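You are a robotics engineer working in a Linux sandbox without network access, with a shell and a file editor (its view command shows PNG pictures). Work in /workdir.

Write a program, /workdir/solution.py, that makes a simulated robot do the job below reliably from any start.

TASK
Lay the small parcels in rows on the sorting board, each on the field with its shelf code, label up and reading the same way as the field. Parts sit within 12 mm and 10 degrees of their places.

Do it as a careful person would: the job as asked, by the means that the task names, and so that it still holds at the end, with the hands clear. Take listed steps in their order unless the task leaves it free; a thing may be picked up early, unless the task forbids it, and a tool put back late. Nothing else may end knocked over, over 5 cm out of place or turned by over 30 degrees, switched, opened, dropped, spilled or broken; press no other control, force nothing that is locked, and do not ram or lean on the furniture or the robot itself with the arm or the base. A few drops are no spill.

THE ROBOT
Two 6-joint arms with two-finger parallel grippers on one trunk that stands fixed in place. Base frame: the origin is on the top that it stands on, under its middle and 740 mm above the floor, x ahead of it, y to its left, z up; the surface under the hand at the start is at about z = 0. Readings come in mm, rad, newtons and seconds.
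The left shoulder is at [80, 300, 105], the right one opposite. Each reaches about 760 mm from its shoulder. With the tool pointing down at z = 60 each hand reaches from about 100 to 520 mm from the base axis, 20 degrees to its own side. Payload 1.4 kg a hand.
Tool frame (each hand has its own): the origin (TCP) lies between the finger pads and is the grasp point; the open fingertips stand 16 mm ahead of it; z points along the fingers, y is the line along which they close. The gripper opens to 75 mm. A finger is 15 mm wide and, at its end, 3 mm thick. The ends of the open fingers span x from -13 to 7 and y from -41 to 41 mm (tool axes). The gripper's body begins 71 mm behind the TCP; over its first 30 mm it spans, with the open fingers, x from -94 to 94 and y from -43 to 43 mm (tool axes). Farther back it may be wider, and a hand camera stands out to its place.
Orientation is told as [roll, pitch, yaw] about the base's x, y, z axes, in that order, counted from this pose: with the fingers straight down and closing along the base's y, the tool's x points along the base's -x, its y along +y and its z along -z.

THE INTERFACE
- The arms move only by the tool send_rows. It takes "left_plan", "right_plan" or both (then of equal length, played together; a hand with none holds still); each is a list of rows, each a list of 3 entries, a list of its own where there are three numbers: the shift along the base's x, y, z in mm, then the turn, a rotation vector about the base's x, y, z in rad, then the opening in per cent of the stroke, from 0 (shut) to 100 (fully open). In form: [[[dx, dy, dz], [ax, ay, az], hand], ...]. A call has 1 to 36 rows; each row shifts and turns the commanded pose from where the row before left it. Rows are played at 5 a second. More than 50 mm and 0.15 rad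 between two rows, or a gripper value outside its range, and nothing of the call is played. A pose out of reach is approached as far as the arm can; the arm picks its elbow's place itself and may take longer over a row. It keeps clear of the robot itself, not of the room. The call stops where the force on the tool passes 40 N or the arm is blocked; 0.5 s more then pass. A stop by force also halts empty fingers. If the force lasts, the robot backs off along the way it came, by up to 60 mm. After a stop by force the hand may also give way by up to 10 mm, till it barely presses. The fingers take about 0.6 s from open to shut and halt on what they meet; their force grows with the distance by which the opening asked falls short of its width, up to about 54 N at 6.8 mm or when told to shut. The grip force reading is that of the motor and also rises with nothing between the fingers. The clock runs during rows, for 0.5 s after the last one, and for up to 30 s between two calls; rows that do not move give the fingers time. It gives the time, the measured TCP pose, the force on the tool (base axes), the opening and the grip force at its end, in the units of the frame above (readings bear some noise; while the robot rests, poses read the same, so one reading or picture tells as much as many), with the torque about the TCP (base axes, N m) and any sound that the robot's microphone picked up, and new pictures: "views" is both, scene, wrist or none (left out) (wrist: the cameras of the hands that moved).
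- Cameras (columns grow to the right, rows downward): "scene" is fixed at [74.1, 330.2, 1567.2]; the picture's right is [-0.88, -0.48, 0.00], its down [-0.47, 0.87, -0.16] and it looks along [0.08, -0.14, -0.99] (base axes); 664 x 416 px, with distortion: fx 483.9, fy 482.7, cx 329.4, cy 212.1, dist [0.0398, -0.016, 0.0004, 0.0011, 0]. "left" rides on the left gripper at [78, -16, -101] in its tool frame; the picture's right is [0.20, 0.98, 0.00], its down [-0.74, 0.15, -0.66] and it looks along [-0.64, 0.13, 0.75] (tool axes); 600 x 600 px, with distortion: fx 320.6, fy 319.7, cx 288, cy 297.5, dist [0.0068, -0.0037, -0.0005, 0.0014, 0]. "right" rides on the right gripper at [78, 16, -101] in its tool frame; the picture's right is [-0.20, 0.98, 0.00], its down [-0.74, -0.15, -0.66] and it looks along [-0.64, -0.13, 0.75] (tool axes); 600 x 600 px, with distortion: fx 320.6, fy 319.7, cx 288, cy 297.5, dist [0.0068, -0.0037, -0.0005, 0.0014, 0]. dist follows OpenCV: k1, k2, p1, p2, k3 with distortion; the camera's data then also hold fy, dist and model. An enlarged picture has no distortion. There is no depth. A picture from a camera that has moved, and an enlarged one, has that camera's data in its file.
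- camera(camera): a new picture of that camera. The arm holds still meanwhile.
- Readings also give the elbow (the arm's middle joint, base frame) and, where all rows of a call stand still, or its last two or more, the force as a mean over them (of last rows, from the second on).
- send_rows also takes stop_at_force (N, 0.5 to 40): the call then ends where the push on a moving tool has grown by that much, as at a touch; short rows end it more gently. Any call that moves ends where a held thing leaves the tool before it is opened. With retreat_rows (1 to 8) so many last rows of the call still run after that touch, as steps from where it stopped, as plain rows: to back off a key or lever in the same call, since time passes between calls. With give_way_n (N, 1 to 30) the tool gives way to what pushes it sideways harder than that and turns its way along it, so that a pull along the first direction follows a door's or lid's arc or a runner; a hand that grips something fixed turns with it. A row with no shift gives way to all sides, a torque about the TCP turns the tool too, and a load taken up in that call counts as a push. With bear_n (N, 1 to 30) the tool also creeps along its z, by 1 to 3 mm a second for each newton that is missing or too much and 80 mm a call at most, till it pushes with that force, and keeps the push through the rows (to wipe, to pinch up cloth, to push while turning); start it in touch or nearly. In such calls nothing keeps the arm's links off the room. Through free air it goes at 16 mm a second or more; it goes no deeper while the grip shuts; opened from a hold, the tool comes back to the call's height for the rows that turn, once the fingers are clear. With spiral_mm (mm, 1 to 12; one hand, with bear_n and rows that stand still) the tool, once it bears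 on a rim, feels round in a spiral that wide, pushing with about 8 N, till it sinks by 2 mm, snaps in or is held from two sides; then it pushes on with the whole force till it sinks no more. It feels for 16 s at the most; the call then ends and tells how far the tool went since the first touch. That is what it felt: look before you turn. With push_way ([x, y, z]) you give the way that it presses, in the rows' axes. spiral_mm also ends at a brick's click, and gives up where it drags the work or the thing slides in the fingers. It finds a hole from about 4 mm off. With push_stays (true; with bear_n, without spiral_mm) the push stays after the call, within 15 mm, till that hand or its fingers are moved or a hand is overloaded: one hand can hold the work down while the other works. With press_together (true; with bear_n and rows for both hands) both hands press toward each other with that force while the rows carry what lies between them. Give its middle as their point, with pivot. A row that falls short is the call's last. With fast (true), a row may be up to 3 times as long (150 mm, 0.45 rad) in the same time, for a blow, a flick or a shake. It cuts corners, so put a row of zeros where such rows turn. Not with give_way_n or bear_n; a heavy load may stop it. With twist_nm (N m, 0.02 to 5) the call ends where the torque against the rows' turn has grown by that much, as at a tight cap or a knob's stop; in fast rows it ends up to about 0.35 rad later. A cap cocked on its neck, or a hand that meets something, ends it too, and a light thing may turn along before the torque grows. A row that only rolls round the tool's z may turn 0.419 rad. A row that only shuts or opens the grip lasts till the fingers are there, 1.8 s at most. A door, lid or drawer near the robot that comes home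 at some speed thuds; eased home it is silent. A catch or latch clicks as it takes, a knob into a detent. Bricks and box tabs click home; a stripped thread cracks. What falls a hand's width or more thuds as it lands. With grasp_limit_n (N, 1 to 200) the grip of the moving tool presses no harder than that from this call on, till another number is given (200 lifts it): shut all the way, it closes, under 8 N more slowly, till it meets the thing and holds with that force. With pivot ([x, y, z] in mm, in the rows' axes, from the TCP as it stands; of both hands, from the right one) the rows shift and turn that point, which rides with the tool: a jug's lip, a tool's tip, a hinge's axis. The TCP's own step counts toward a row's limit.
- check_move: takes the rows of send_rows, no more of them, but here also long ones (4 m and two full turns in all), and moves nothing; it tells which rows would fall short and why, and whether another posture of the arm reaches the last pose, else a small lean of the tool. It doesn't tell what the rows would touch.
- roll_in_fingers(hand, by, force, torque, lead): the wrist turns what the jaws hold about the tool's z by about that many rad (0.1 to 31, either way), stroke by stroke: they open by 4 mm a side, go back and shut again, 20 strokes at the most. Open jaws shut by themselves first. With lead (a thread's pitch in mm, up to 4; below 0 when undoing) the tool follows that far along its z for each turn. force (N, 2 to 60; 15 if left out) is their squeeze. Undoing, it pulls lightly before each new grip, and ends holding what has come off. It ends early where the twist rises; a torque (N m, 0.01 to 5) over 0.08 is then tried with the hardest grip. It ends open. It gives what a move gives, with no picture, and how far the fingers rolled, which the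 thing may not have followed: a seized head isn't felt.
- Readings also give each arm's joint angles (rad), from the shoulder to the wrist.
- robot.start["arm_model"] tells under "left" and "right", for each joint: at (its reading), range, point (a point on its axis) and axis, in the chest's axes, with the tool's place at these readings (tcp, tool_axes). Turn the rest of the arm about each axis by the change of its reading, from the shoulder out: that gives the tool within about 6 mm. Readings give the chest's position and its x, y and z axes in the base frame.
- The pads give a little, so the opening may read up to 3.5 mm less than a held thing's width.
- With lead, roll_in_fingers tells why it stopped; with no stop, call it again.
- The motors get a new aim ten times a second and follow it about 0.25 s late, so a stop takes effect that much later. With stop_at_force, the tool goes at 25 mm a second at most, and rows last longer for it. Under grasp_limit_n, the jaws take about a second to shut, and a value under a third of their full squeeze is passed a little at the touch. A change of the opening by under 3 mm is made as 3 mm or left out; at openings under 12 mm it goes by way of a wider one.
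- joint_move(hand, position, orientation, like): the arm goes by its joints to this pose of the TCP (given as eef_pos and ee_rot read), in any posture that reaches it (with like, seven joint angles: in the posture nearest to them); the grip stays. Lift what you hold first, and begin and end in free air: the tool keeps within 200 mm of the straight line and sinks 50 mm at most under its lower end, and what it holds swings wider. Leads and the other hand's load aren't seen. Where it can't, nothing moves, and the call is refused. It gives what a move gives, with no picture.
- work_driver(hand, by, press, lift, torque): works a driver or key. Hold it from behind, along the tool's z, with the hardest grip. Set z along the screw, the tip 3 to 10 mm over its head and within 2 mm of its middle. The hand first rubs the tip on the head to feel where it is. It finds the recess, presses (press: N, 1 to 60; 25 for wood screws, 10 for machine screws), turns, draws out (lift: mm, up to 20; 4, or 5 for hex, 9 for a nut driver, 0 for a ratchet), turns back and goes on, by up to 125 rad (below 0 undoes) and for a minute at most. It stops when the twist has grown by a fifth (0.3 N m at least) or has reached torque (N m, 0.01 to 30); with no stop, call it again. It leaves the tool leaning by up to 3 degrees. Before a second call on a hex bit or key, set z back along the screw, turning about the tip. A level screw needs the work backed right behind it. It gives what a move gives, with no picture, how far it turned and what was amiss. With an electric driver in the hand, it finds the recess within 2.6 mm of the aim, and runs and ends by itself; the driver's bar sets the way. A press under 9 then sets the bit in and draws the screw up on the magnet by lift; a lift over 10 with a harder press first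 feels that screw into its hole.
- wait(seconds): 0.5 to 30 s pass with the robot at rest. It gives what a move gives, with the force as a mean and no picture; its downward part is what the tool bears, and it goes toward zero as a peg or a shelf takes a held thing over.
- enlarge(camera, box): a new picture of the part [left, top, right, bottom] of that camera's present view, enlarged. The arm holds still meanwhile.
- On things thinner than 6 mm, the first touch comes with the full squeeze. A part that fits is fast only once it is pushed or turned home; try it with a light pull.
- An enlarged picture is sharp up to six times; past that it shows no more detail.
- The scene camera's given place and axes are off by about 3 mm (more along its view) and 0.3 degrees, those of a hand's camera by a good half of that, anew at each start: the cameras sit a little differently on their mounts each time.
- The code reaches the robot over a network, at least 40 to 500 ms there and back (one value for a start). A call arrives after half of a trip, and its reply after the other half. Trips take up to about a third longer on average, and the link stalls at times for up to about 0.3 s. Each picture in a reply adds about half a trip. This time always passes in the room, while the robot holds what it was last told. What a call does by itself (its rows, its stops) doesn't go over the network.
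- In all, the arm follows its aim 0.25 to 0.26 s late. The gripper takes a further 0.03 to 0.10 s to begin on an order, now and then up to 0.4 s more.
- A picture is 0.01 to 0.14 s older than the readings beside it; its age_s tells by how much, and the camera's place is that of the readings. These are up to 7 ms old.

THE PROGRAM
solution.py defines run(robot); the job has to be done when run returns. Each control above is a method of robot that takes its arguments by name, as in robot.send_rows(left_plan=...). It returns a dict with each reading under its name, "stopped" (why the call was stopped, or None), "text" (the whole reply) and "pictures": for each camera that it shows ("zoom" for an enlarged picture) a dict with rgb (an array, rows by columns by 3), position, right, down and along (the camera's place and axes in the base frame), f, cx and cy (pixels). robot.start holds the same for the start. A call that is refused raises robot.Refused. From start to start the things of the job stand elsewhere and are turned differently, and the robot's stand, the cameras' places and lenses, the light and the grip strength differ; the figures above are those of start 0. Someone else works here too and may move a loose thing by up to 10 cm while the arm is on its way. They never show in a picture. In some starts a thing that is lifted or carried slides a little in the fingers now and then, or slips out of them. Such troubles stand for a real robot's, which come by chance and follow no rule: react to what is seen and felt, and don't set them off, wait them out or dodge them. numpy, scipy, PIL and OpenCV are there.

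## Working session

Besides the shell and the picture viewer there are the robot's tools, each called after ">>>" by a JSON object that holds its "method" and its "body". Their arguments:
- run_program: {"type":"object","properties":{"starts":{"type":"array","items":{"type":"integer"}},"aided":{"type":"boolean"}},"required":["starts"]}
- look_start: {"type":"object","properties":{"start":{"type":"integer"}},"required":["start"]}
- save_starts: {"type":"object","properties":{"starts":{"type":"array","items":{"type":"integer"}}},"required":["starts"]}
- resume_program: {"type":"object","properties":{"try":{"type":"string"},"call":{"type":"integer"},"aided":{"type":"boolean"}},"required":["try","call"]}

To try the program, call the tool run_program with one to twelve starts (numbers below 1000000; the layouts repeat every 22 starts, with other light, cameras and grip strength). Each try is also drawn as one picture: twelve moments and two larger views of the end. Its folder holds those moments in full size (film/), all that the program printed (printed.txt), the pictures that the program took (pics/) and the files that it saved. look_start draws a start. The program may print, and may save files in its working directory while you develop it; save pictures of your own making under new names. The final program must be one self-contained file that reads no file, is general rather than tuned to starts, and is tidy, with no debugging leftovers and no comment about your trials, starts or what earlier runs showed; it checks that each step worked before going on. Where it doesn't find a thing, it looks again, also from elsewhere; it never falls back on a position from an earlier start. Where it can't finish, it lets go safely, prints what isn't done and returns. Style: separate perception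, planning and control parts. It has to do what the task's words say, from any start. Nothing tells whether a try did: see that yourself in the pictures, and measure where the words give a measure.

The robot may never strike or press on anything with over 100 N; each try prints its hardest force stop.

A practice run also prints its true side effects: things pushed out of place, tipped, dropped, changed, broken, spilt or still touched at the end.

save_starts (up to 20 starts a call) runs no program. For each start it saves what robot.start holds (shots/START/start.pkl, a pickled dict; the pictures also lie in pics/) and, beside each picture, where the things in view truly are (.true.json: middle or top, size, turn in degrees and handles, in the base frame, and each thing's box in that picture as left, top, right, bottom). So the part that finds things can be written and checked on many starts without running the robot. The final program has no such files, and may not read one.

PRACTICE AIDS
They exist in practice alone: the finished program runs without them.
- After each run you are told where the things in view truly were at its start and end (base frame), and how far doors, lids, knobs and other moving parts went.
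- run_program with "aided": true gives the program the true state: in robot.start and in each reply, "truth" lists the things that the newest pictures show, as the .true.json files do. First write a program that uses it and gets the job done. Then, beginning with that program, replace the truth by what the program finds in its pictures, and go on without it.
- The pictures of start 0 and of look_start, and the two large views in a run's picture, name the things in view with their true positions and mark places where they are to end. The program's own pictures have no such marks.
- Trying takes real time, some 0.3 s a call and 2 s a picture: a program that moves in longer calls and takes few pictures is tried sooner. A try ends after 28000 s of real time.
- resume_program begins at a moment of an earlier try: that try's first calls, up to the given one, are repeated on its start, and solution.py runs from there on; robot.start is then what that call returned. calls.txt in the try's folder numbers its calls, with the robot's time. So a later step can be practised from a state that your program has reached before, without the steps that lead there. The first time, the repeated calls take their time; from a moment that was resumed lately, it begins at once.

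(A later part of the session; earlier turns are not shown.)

View /workdir/tmp/a.png

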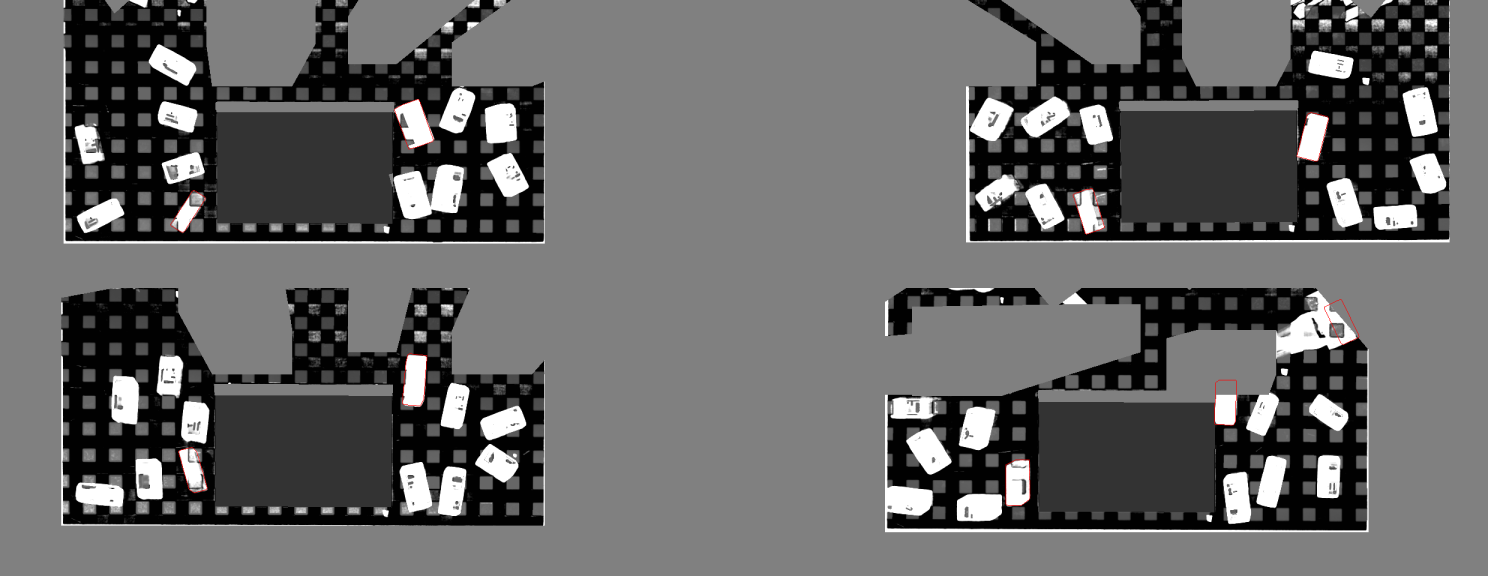

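View /workdir/tmp/b.png

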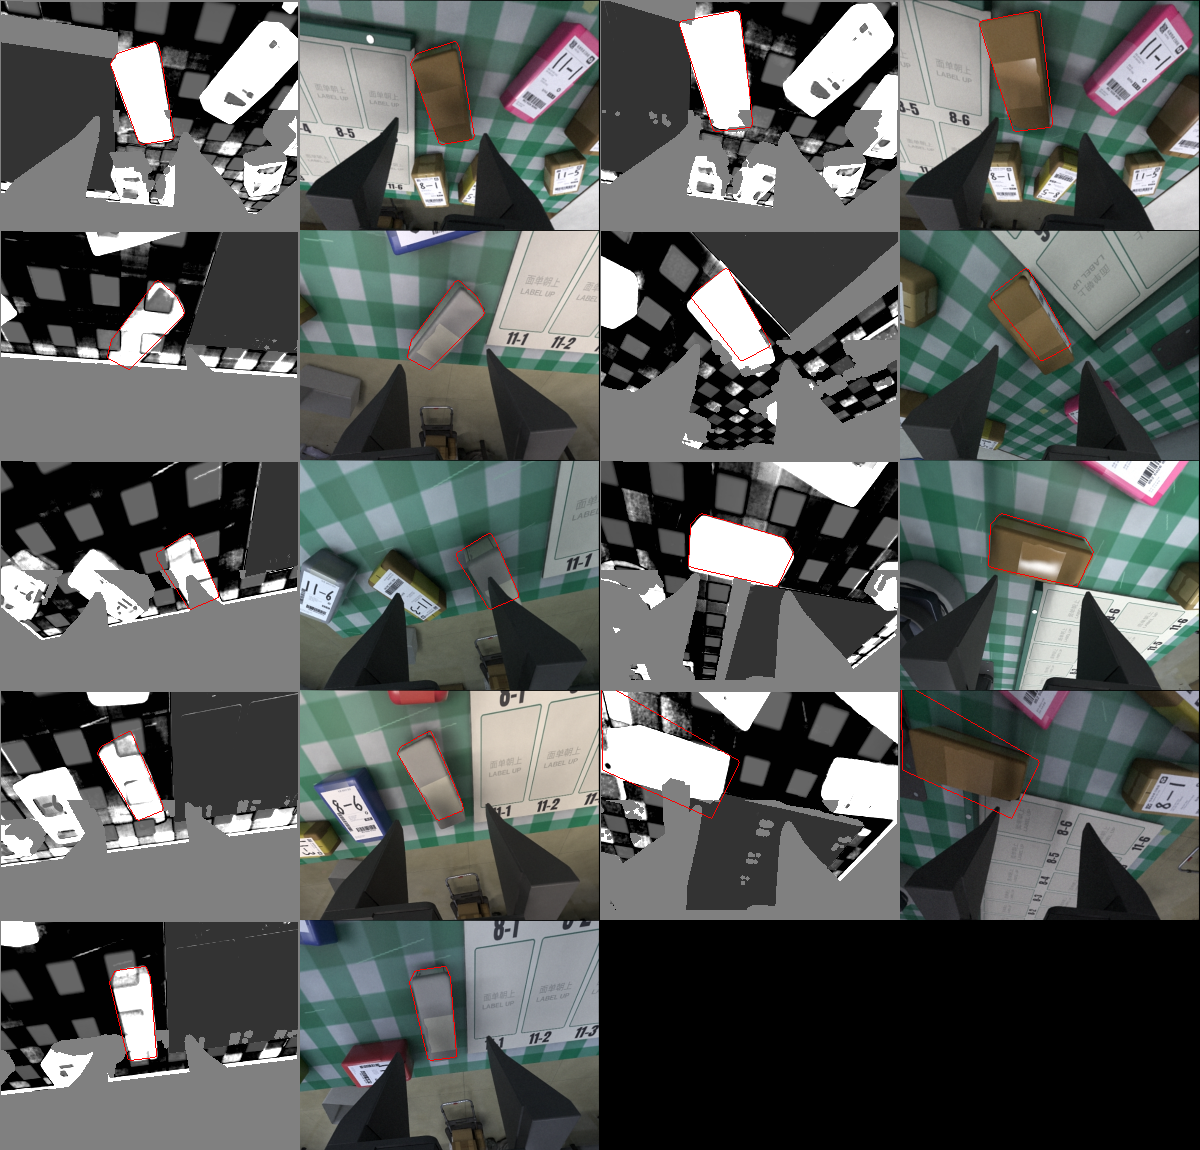

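```bash
cd /workdir; ls; ls src dev runs; wc -l src/*.py dev/*.py
```

```text
dev
pics
runs
shots
solution.py
src
start0
tmp
dev:
exp1.py
exp2.py
kin0.py
load.py
mont.py
t_box.py
t_loc.py
v0.py

runs:
002_start1
003_start0
004_start0
005_start0
006_start0
007_start10
007_start15
007_start2
007_start5

src:
00_geometry.py
10_views.py
20_table.py
25_reading.py
30_labels.py
35_outlines.py
  110 src/00_geometry.py
  229 src/10_views.py
  169 src/20_table.py
  136 src/25_reading.py
   85 src/30_labels.py
  131 src/35_outlines.py
   15 dev/exp1.py
   54 dev/exp2.py
   76 dev/kin0.py
   14 dev/load.py
   16 dev/mont.py
   41 dev/t_box.py
   29 dev/t_loc.py
   24 dev/v0.py
 1129 total
```

```bash
cd /workdir; cat src/00_geometry.py src/10_views.py src/20_table.py
```

```text
"""Sorts small parcels onto the coded fields of a board, label up and reading like the field.

Parts: geometry, perception (pictures to places), planning (places to moves), control (moves to
rows) and the job that ties them together. Lengths are in mm, angles in rad, poses 4 x 4 matrices.
The frame of anything printed has x to the reader's right, y up the page and z out of the print.
"""
import itertools
from dataclasses import dataclass, field

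import cv2
import numpy as np
from scipy.optimize import linear_sum_assignment, minimize
from scipy.spatial.transform import Rotation

# ======================================================================================
# Geometry
# ======================================================================================

SIDES = ("left", "right")
DOWN = np.diag([-1.0, 1.0, -1.0, 1.0])


def shift(x=0.0, y=0.0, z=0.0):
    pose = np.eye(4)
    pose[:3, 3] = x, y, z
    return pose


def turn(axis, angle):
    i, j = {"x": (1, 2), "y": (2, 0), "z": (0, 1)}[axis]
    pose = np.eye(4)
    pose[i, i] = pose[j, j] = np.cos(angle)
    pose[j, i] = np.sin(angle)
    pose[i, j] = -pose[j, i]
    return pose


def level(x, y, z, yaw):
    return shift(x, y, z) @ turn("z", yaw)


def inverse(pose):
    out = np.eye(4)
    out[:3, :3] = pose[:3, :3].T
    out[:3, 3] = -pose[:3, :3].T @ pose[:3, 3]
    return out


def apply(pose, points):
    return np.asarray(points) @ pose[:3, :3].T + pose[:3, 3]


def from_step(step):
    """Pose of a six-vector: a shift followed by a rotation vector."""
    pose = shift(*step[:3])
    pose[:3, :3] = Rotation.from_rotvec(step[3:]).as_matrix()
    return pose


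def to_step(pose):
    return np.r_[pose[:3, 3], Rotation.from_matrix(pose[:3, :3]).as_rotvec()]


def difference(start, goal):
    """Shift and rotation vector, both in base axes, that lead from one pose to another."""
    rotation = Rotation.from_matrix(goal[:3, :3] @ start[:3, :3].T).as_rotvec()
    return np.r_[goal[:3, 3] - start[:3, 3], rotation]


def moved(pose, step):
    out = pose.copy()
    out[:3, 3] += step[:3]
    out[:3, :3] = Rotation.from_rotvec(step[3:]).as_matrix() @ pose[:3, :3]
    return out


def gap(a, b):
    """Distance and angle between two poses."""
    step = difference(a, b)
    return np.linalg.norm(step[:3]), np.linalg.norm(step[3:])


def yaw_of(pose):
    return np.arctan2(pose[1, 0] - pose[0, 1], pose[0, 0] + pose[1, 1])


def wrap(angle, period=2 * np.pi):
    return (angle + period / 2) % period - period / 2


CORNERS = np.array(list(itertools.product((-0.5, 0.5), (-0.5, 0.5), (-1.0, 0.0))))


@dataclass(eq=False)
class Box:
    """A cuboid, given by the pose of the middle of its top and its size along that pose's axes."""
    pose: np.ndarray
    size: np.ndarray

    def corners(self, margin=0.0):
        return apply(self.pose @ shift(z=margin), CORNERS * (self.size + 2 * margin))

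    def distance(self, points):
        """Signed distance of points from the surface."""
        local = apply(inverse(self.pose), points)
        local[..., 2] += self.size[2] / 2
        excess = np.abs(local) - self.size / 2
        return np.linalg.norm(np.maximum(excess, 0), axis=-1) + np.minimum(excess.max(-1), 0)


# ======================================================================================
# Perception: views and planar alignment
# ======================================================================================

def blur(image, sigma):
    return cv2.GaussianBlur(image.astype(np.float32), (0, 0), sigma)


def masked_blur(image, weight, sigma):
    weight = weight.astype(np.float32)
    if image.ndim == 3:
        return blur(image * weight[..., None], sigma) / (blur(weight, sigma)[..., None] + 1e-6)
    return blur(image * weight, sigma) / (blur(weight, sigma) + 1e-6)


def disc(radius):
    size = 2 * int(round(radius)) + 1
    return cv2.getStructuringElement(cv2.MORPH_ELLIPSE, (size, size))


def morph(mask, operation, radius):
    return cv2.morphologyEx(mask.astype(np.uint8), operation, disc(radius)) > 0


def log_colour(rgb):
    return np.log(rgb.astype(np.float32) + 6.0)


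def fill_hull(image, pixels, value):
    hull = cv2.convexHull(np.clip(pixels, -2e4, 2e4).astype(np.float32))
    cv2.fillConvexPoly(image, np.round(hull).astype(np.int32), value)


@dataclass(eq=False)
class Sheet:
    """A pixel grid laid on a plane, centred on the origin of the plane's frame."""
    pose: np.ndarray
    shape: tuple
    pitch: float

    @classmethod
    def covering(cls, pose, width, height, pitch):
        return cls(pose, (int(round(height / pitch)), int(round(width / pitch))), pitch)

    def local(self, pixels=None):
        if pixels is None:
            pixels = np.stack(np.meshgrid(np.arange(self.shape[1]), np.arange(self.shape[0])), -1)
        pixels = np.asarray(pixels, np.float32)
        x = (pixels[..., 0] - (self.shape[1] - 1) / 2) * self.pitch
        y = ((self.shape[0] - 1) / 2 - pixels[..., 1]) * self.pitch
        return np.stack([x, y, np.zeros_like(x)], -1)

    def points(self, pixels=None):
        return apply(self.pose, self.local(pixels))

    def pixels(self, points):
        local = apply(inverse(self.pose), points) / self.pitch
        return np.stack([local[..., 0] + (self.shape[1] - 1) / 2,
                         (self.shape[0] - 1) / 2 - local[..., 1]], -1)

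    def sample(self, image, points):
        where = self.pixels(points).astype(np.float32)
        return cv2.remap(image, where[..., 0], where[..., 1], cv2.INTER_LINEAR)

    def frame_of(self, rectangle):
        """Pose and size of an OpenCV rotated rectangle, with y along its longer side."""
        centre, size, angle = rectangle
        yaw = -np.radians(angle) + (np.pi / 2 if size[0] > size[1] else 0.0)
        return self.pose @ level(*self.local(centre), yaw), np.sort(size) * self.pitch


class View:
    """A picture without lens distortion, with its camera's pose and a mask of the usable pixels."""

    def __init__(self, rgb, pose, matrix, usable=None):
        self.rgb, self.pose, self.matrix = rgb, pose, matrix
        self.usable = np.ones(rgb.shape[:2], np.uint8) if usable is None else usable

    @classmethod
    def of(cls, picture):
        left, _, right = np.linalg.svd(np.array([picture["right"], picture["down"], picture["along"]]).T)
        pose = shift(*picture["position"])
        pose[:3, :3] = left @ right
        matrix = np.array([[picture["f"], 0, picture["cx"]],
                           [0, picture.get("fy", picture["f"]), picture["cy"]], [0, 0, 1]], float)
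        rgb = np.ascontiguousarray(picture["rgb"])
        usable = np.zeros(rgb.shape[:2], np.uint8)
        usable[2:-2, 2:-2] = 1
        if picture.get("dist") is not None:
            lens = np.array(picture["dist"], float)
            rgb, usable = cv2.undistort(rgb, matrix, lens), cv2.undistort(usable, matrix, lens)
        return cls(rgb, pose, matrix, usable)

    @property
    def eye(self):
        return self.pose[:3, 3]

    def project(self, points):
        rays = apply(inverse(self.pose), points) @ self.matrix.T
        return rays[..., :2] / np.maximum(rays[..., 2:], 1.0)

    def on_plane(self, pixels, height):
        """The points at that height which show at these pixels."""
        pixels = np.asarray(pixels, float)
        rays = np.concatenate([pixels, np.ones_like(pixels[..., :1])], -1)
        rays = rays @ np.linalg.inv(self.matrix).T @ self.pose[:3, :3].T
        return self.eye + rays * (height - self.eye[2]) / np.minimum(rays[..., 2:], -1e-3)

    def sample(self, points, image=None, usable=None):
        where = np.clip(self.project(points), -10, 2e4).astype(np.float32)
        image = self.rgb if image is None else image
        usable = self.usable if usable is None else usable
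        return (cv2.remap(image, where[..., 0], where[..., 1], cv2.INTER_LINEAR, borderMode=cv2.BORDER_REPLICATE),
                cv2.remap(usable, where[..., 0], where[..., 1], cv2.INTER_NEAREST) > 0)

    def without(self, boxes, margin):
        """The usable mask, less what these boxes cover."""
        usable = self.usable.copy()
        for box in boxes:
            corners = box.corners(margin)
            if apply(inverse(self.pose), corners)[:, 2].max() > 10:
                fill_hull(usable, self.project(corners), 0)
        return usable


def overhead_view(overview, tiles, sheet):
    """Joins enlarged tiles of one camera to a single view straight down whose pixels are the sheet's."""
    points = sheet.points().astype(np.float32)
    coarse, seen = overview.sample(points)
    rgb, sharp = coarse.copy(), np.zeros(sheet.shape, np.uint8)
    for tile in tiles:
        height, width = tile.rgb.shape[:2]
        outline = sheet.pixels(tile.on_plane([[0, 0], [width, 0], [0, height], [width, height]], 0.0))
        low = np.maximum(outline.min(0), 0).astype(int)
        high = np.minimum(outline.max(0), sheet.shape[::-1]).astype(int)
        if np.any(high - low < 8):
            continue
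        window = np.s_[low[1]:high[1], low[0]:high[0]]
        fine, inside = tile.sample(points[window])
        both = inside & seen[window]
        if both.any():
            gain = coarse[window][both].mean(0) / np.maximum(fine[both].mean(0), 1.0)
            rgb[window][inside] = np.clip(fine[inside] * gain, 0, 255)
            sharp[window][inside] = 1
    pose = sheet.pose @ turn("x", np.pi)
    pose[:3, 3] = overview.eye
    focal, (cx, cy) = overview.eye[2] / sheet.pitch, sheet.pixels(overview.eye)
    return View(rgb, pose, np.array([[focal, 0, cx], [0, focal, cy], [0, 0, 1]]), sharp)


def tile_boxes(view, points, pitch):
    """Boxes to enlarge so that the points are seen at about this many mm a pixel."""
    height, width = view.rgb.shape[:2]
    pixels = view.project(points)
    pixels = pixels[np.all((pixels >= 0) & (pixels < (width, height)), 1)]
    size = np.array([width, height]) / np.clip(view.eye[2] / view.matrix[0, 0] / pitch, 1.0, 6.0)
    boxes = []

    def spans(values, length):
        count = int(np.ptp(values) // (length - 6)) + 1
        edges = np.linspace(values.min(), values.max(), count + 1)
        return zip(edges[:-1], edges[1:])

    for top, bottom in spans(pixels[:, 1], size[1]) if len(pixels) else ():
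        band = pixels[(pixels[:, 1] >= top - 3) & (pixels[:, 1] <= bottom + 3), 0]
        for left, right in spans(band, size[0]) if len(band) else ():
            corner = np.clip((np.array([left + right, top + bottom]) - size) / 2, 0, (width, height) - size)
            boxes.append([float(v) for v in (*corner, *(corner + size))])
    return boxes


def contrast(image, mask, sigma):
    """Detail of about the given scale, freed from shading and exposure."""
    detail = masked_blur(image, mask, sigma) - masked_blur(image, mask, 3.5 * sigma)
    return detail / np.sqrt(masked_blur(detail * detail, mask, 5 * sigma) + 0.02 ** 2) * mask


@dataclass(eq=False)
class Pattern:
    """Log brightness of a nearly flat surface at points of its own frame."""
    points: np.ndarray
    shade: np.ndarray
    mask: np.ndarray
    pitch: float

    def fit(self, view, usable, pose, prior, spread, scales, rounds=4):
        """Moves the pattern's pose until the view shows it there.

        The pose is drawn toward the prior, with the given spread for its six parts. Returns the
        pose, the share of the visible pattern that agrees, the visible area and the information
        that the picture gave on the pose.
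        """
        shade = log_colour(blur(view.rgb[..., :2].mean(-1), 0.8))
        stiffness = np.diag(1.0 / np.square(spread))
        agreement, area, information = 0.0, 0.0, np.zeros((6, 6))
        for sigma in scales:
            for _ in range(rounds):
                seen, mask = view.sample(apply(pose, self.points), shade, usable)
                mask &= self.mask
                area = mask.sum() * self.pitch ** 2
                if mask.sum() < 200:
                    return pose, 0.0, area, np.zeros((6, 6))
                information, pull, agreement = self._equations(
                    contrast(self.shade, mask, sigma), contrast(seen, mask, sigma), mask, sigma,
                    apply(inverse(pose), view.eye))
                step = np.linalg.solve(information + stiffness, pull + stiffness @ to_step(inverse(pose) @ prior))
                pose = pose @ from_step(step)
                if np.abs(step * [1, 1, 1, 100, 100, 100]).max() < 0.06 * sigma * self.pitch:
                    break
        return pose, agreement, area, information

    def _equations(self, model, seen, mask, sigma, eye):
        window = 4 * sigma
        energy = blur(model * model + seen * seen, window) / 2 + 0.02
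        likeness = blur(model * seen, window) / energy
        inner = morph(mask, cv2.MORPH_ERODE, max(1.0, sigma))
        strength = (model * model)[inner]
        agreement = float((strength * np.clip(likeness[inner], 0, 1)).sum() / (strength.sum() + 1e-6))
        rows, columns = np.gradient((model + seen) / 2, self.pitch)
        weight = (np.clip(likeness + 0.15, 0, 1) ** 3 * inner)[::2, ::2]
        used = weight > 0.01
        gx, gy, error, points = (a[::2, ::2][used] for a in (columns, -rows, model - seen, self.points))
        gz = (gx * (points[:, 0] - eye[0]) + gy * (points[:, 1] - eye[1])) / eye[2]
        slope = np.stack([gx, gy, gz], 1)
        jacobian = np.hstack([slope, np.cross(points, slope)])
        weighted = jacobian * (weight[used] / (2.0 * sigma * sigma))[:, None]
        return weighted.T @ jacobian, weighted.T @ error, agreement


# ======================================================================================
# Perception: cloth and board
# ======================================================================================

TABLE_FRAME = level(260.0, 0.0, 0.0, np.pi / 2)
SURVEY_SHEET = Sheet.covering(TABLE_FRAME, 1860, 720, 0.75)
MAP_SHEET = Sheet.covering(TABLE_FRAME, 1860, 720, 1.5)
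BOARD_TOP = 3.0
RAIL_SIZE = (14.0, 22.0)


def cloth_mask(colour, pitch):
    """Where the cloth's green checks lie."""
    green = blur(colour[..., 1] - np.maximum(colour[..., 0], colour[..., 2] - 0.1), 2.0 / pitch)
    return morph(green > 0.45 * np.percentile(green, 88), cv2.MORPH_OPEN, 5 / pitch)


def cloth_points(view):
    """Points spread over where the cloth seems to lie within the arms' reach."""
    sheet = Sheet.covering(shift(x=-10) @ TABLE_FRAME, 1800, 540, 5.0)
    rgb, seen = view.sample(sheet.points())
    mask = morph(cloth_mask(log_colour(rgb), sheet.pitch) & seen, cv2.MORPH_CLOSE, 5)
    mask = morph(mask, cv2.MORPH_OPEN, 4)
    if mask.any():
        mask = mask.astype(np.uint8)
        fill_hull(mask, np.argwhere(mask)[:, ::-1], 1)
    return sheet.points()[morph(mask, cv2.MORPH_DILATE, 5)]


def repeat_pattern(colour, weight):
    """Continues a cloth's repeating pattern over the whole image from the pixels with weight."""
    green = (colour[..., 1] - colour[..., 0])[::2, ::2]
    green = (green - masked_blur(green, weight[::2, ::2], 20)) * weight[::2, ::2]
    spectrum = np.abs(np.fft.fft2(green, (1024, 2048)))
    waves = np.stack(np.meshgrid(np.fft.fftfreq(1024), np.fft.fftfreq(2048), indexing="ij"), -1)
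    spectrum[np.linalg.norm(waves, axis=-1) < 0.015] = 0
    grid = np.stack(np.meshgrid(*map(np.arange, colour.shape[:2]), indexing="ij"), -1) / 2.0
    u, v = (grid / grid.max((0, 1)) * 2 - 1).transpose(2, 0, 1)
    terms = np.stack([np.ones_like(u), u, v, u * u, u * v, v * v], -1).astype(np.float32)
    bins, cell = 48, 0
    for _ in range(2):
        wave = waves[np.unravel_index(spectrum.argmax(), spectrum.shape)]
        spectrum[np.abs(waves @ wave) > 0.5 * np.linalg.norm(waves, axis=-1) * np.linalg.norm(wave)] = 0
        phase = 2 * np.pi * grid @ wave
        for _ in range(3):
            beat = green * np.exp(-1j * phase[::2, ::2])
            beat = (blur(beat.real, 22) + 1j * blur(beat.imag, 22))[::5, ::5].ravel()
            trust = np.abs(beat) ** 3
            mean = np.angle((beat * trust).sum())
            rest = np.angle(beat * np.exp(-1j * mean))
            design = terms[::10, ::10].reshape(-1, 6) * trust[:, None]
            phase = phase + mean + terms @ np.linalg.lstsq(design, rest * trust, rcond=None)[0]
        cell = cell * bins + np.floor(phase / (2 * np.pi) * bins).astype(int) % bins
    trust = weight.astype(np.float32)
    for _ in range(4):
        total = np.bincount(cell.ravel(), trust.ravel(), bins * bins) + 1e-6
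        tile = np.stack([np.bincount(cell.ravel(), (colour[..., c] * trust).ravel(), bins * bins) / total
                         for c in range(3)], -1)
        model = tile[cell].astype(np.float32)
        trust = weight / (1 + (np.linalg.norm(hue(colour) - hue(model), axis=-1) / 0.08) ** 4)
    return model


def hue(colour):
    """Two colour axes that shade doesn't change: greenness, and blueness apart from it."""
    green = colour[..., 1] - colour[..., 0]
    return np.stack([green, 2.0 * (colour[..., 2] - colour[..., 0] - 0.7 * green)], -1)


@dataclass(eq=False)
class Board:
    plate: Box
    rail: Box
    fields: dict


def find_fields(view):
    """Poses and sizes of the outlined, empty fields."""
    sheet = Sheet(shift(z=BOARD_TOP) @ SURVEY_SHEET.pose, SURVEY_SHEET.shape, SURVEY_SHEET.pitch)
    rgb, seen = view.sample(sheet.points().astype(np.float32))
    colour = log_colour(blur(rgb, 0.6))
    line = cv2.morphologyEx(colour[..., 0], cv2.MORPH_BLACKHAT, disc(4)) > 0.11
    pale = ~morph(line, cv2.MORPH_DILATE, 1) & ~cloth_mask(colour, sheet.pitch) & seen
    found = []
    for contour in cv2.findContours(pale.astype(np.uint8), cv2.RETR_LIST, cv2.CHAIN_APPROX_SIMPLE)[0]:
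        rectangle = cv2.minAreaRect(contour)
        pose, size = sheet.frame_of(rectangle)
        if 55 < size[0] < 100 and 100 < size[1] < 150 and cv2.contourArea(contour) > 0.94 * np.prod(rectangle[1]):
            found.append((pose, size + 3.0))
    if found:
        usual = np.median([size for _, size in found], 0)
        found = [(pose, size) for pose, size in found if np.abs(size - usual).max() < 3]
    return found


def find_board(view):
    """The board with the pose of each field under its code, or None unless every field reads."""
    found = find_fields(view)
    if len(found) < 4:
        return None
    centres = np.array([pose[:3, 3] for pose, _ in found])
    size = np.median([size for _, size in found], 0)
    yaw = np.angle(sum(np.exp(2j * yaw_of(pose)) for pose, _ in found)) / 2
    best, best_score = None, 0.0
    for heading in (yaw, yaw + np.pi):
        local = apply(turn("z", -heading), centres)[:, :2]
        index = np.zeros_like(local)
        for axis in range(2):
            apart = np.abs(local[:, None, axis] - local[None, :, axis])
            near = apart[(apart > 0.9 * size[axis]) & (apart < 1.6 * size[axis])]
            if len(near):
                index[:, axis] = np.round((local[:, axis] - local[:, axis].min()) / np.median(near))
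        lattice = np.linalg.lstsq(np.c_[index, np.ones(len(index))], centres, rcond=None)[0]
        heading = np.arctan2(lattice[0, 1], lattice[0, 0])
        columns, rows = index.max(0).astype(int) + 1
        fields, score = {}, 0.0
        for row in range(rows):
            poses = [level(*(np.array([column, row, 1]) @ lattice), heading) for column in range(columns)]
            codes, merit = read_row(view, [pose @ shift(y=-size[1] / 2 - 13) for pose in poses])
            fields.update(zip(codes, poses))
            score += merit
        if len(fields) == rows * columns and score > best_score:
            span = np.linalg.norm(lattice[:2], axis=1) * (columns - 1, rows - 1) + size + (20, 35)
            middle = level(*(np.array([(columns - 1) / 2, (rows - 1) / 2, 1]) @ lattice), heading) @ shift(y=-9)
            rail = middle @ shift(y=span[1] / 2 + RAIL_SIZE[0] / 2 - 2, z=RAIL_SIZE[1] - BOARD_TOP)
            best = Board(Box(middle, np.r_[span, BOARD_TOP]), Box(rail, np.r_[span[0], RAIL_SIZE]), fields)
            best_score = score
    return best


class Ground:
    """How the bare table and the empty board look from above; the hand cameras are located on it."""

    def __init__(self, view, board, hidden):
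        self.board, sheet = board, MAP_SHEET
        points = sheet.points().astype(np.float32)
        on_board = board.plate.distance(points) < 0.5
        points[on_board, 2] = BOARD_TOP
        rgb, seen = view.sample(points, blur(view.rgb, 0.8), view.without(hidden + [board.rail], 6))
        colour = log_colour(rgb)
        cloth = morph(cloth_mask(colour, sheet.pitch), cv2.MORPH_CLOSE, 14) & seen & ~on_board
        model = repeat_pattern(colour, cloth)
        green, checks = (contrast(hue(c)[..., 0], seen & ~on_board, 4) for c in (colour, model))
        alike = (blur(green * checks, 10) > 0.5) & cloth
        self.table = self._extent(morph(alike, cv2.MORPH_OPEN, 8) | on_board, hue(colour)[..., 0] - hue(model)[..., 0])
        bare = seen & ~on_board & (np.linalg.norm(hue(colour) - hue(model), axis=-1) < 0.2) & alike
        model += masked_blur(colour - model, bare, 40)
        self.colour = np.where(on_board[..., None], colour, model)
        self.height = points[..., 2].copy()
        self.known = (self.table.distance(sheet.points()) < 0.01) & (seen | ~on_board)
        self.known &= board.rail.distance(sheet.points() + (0, 0, 1)) > 3

    @staticmethod
    def _extent(mask, excess_green):
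        mask = morph(mask, cv2.MORPH_DILATE, 8) & (np.abs(blur(excess_green, 1)) < 0.15) | mask
        pose, size = MAP_SHEET.frame_of(cv2.minAreaRect(np.argwhere(morph(mask, cv2.MORPH_OPEN, 6))[:, ::-1]))
        return Box(pose, np.r_[size, 40.0])

    def pattern(self, centre, radius=230):
        """The part of the map around a point."""
        column, row = np.round(MAP_SHEET.pixels(centre)).astype(int)
        reach = int(radius / MAP_SHEET.pitch)
        rows, columns = (np.arange(max(c - reach, 0), min(c + reach, n)) for c, n in zip((row, column), MAP_SHEET.shape))
        window = np.ix_(rows, columns)
        points = MAP_SHEET.local(np.stack(np.meshgrid(columns, rows), -1))
        points[..., 2] = self.height[window]
        return Pattern(points, self.colour[window][..., :2].mean(-1), self.known[window], MAP_SHEET.pitch)
```

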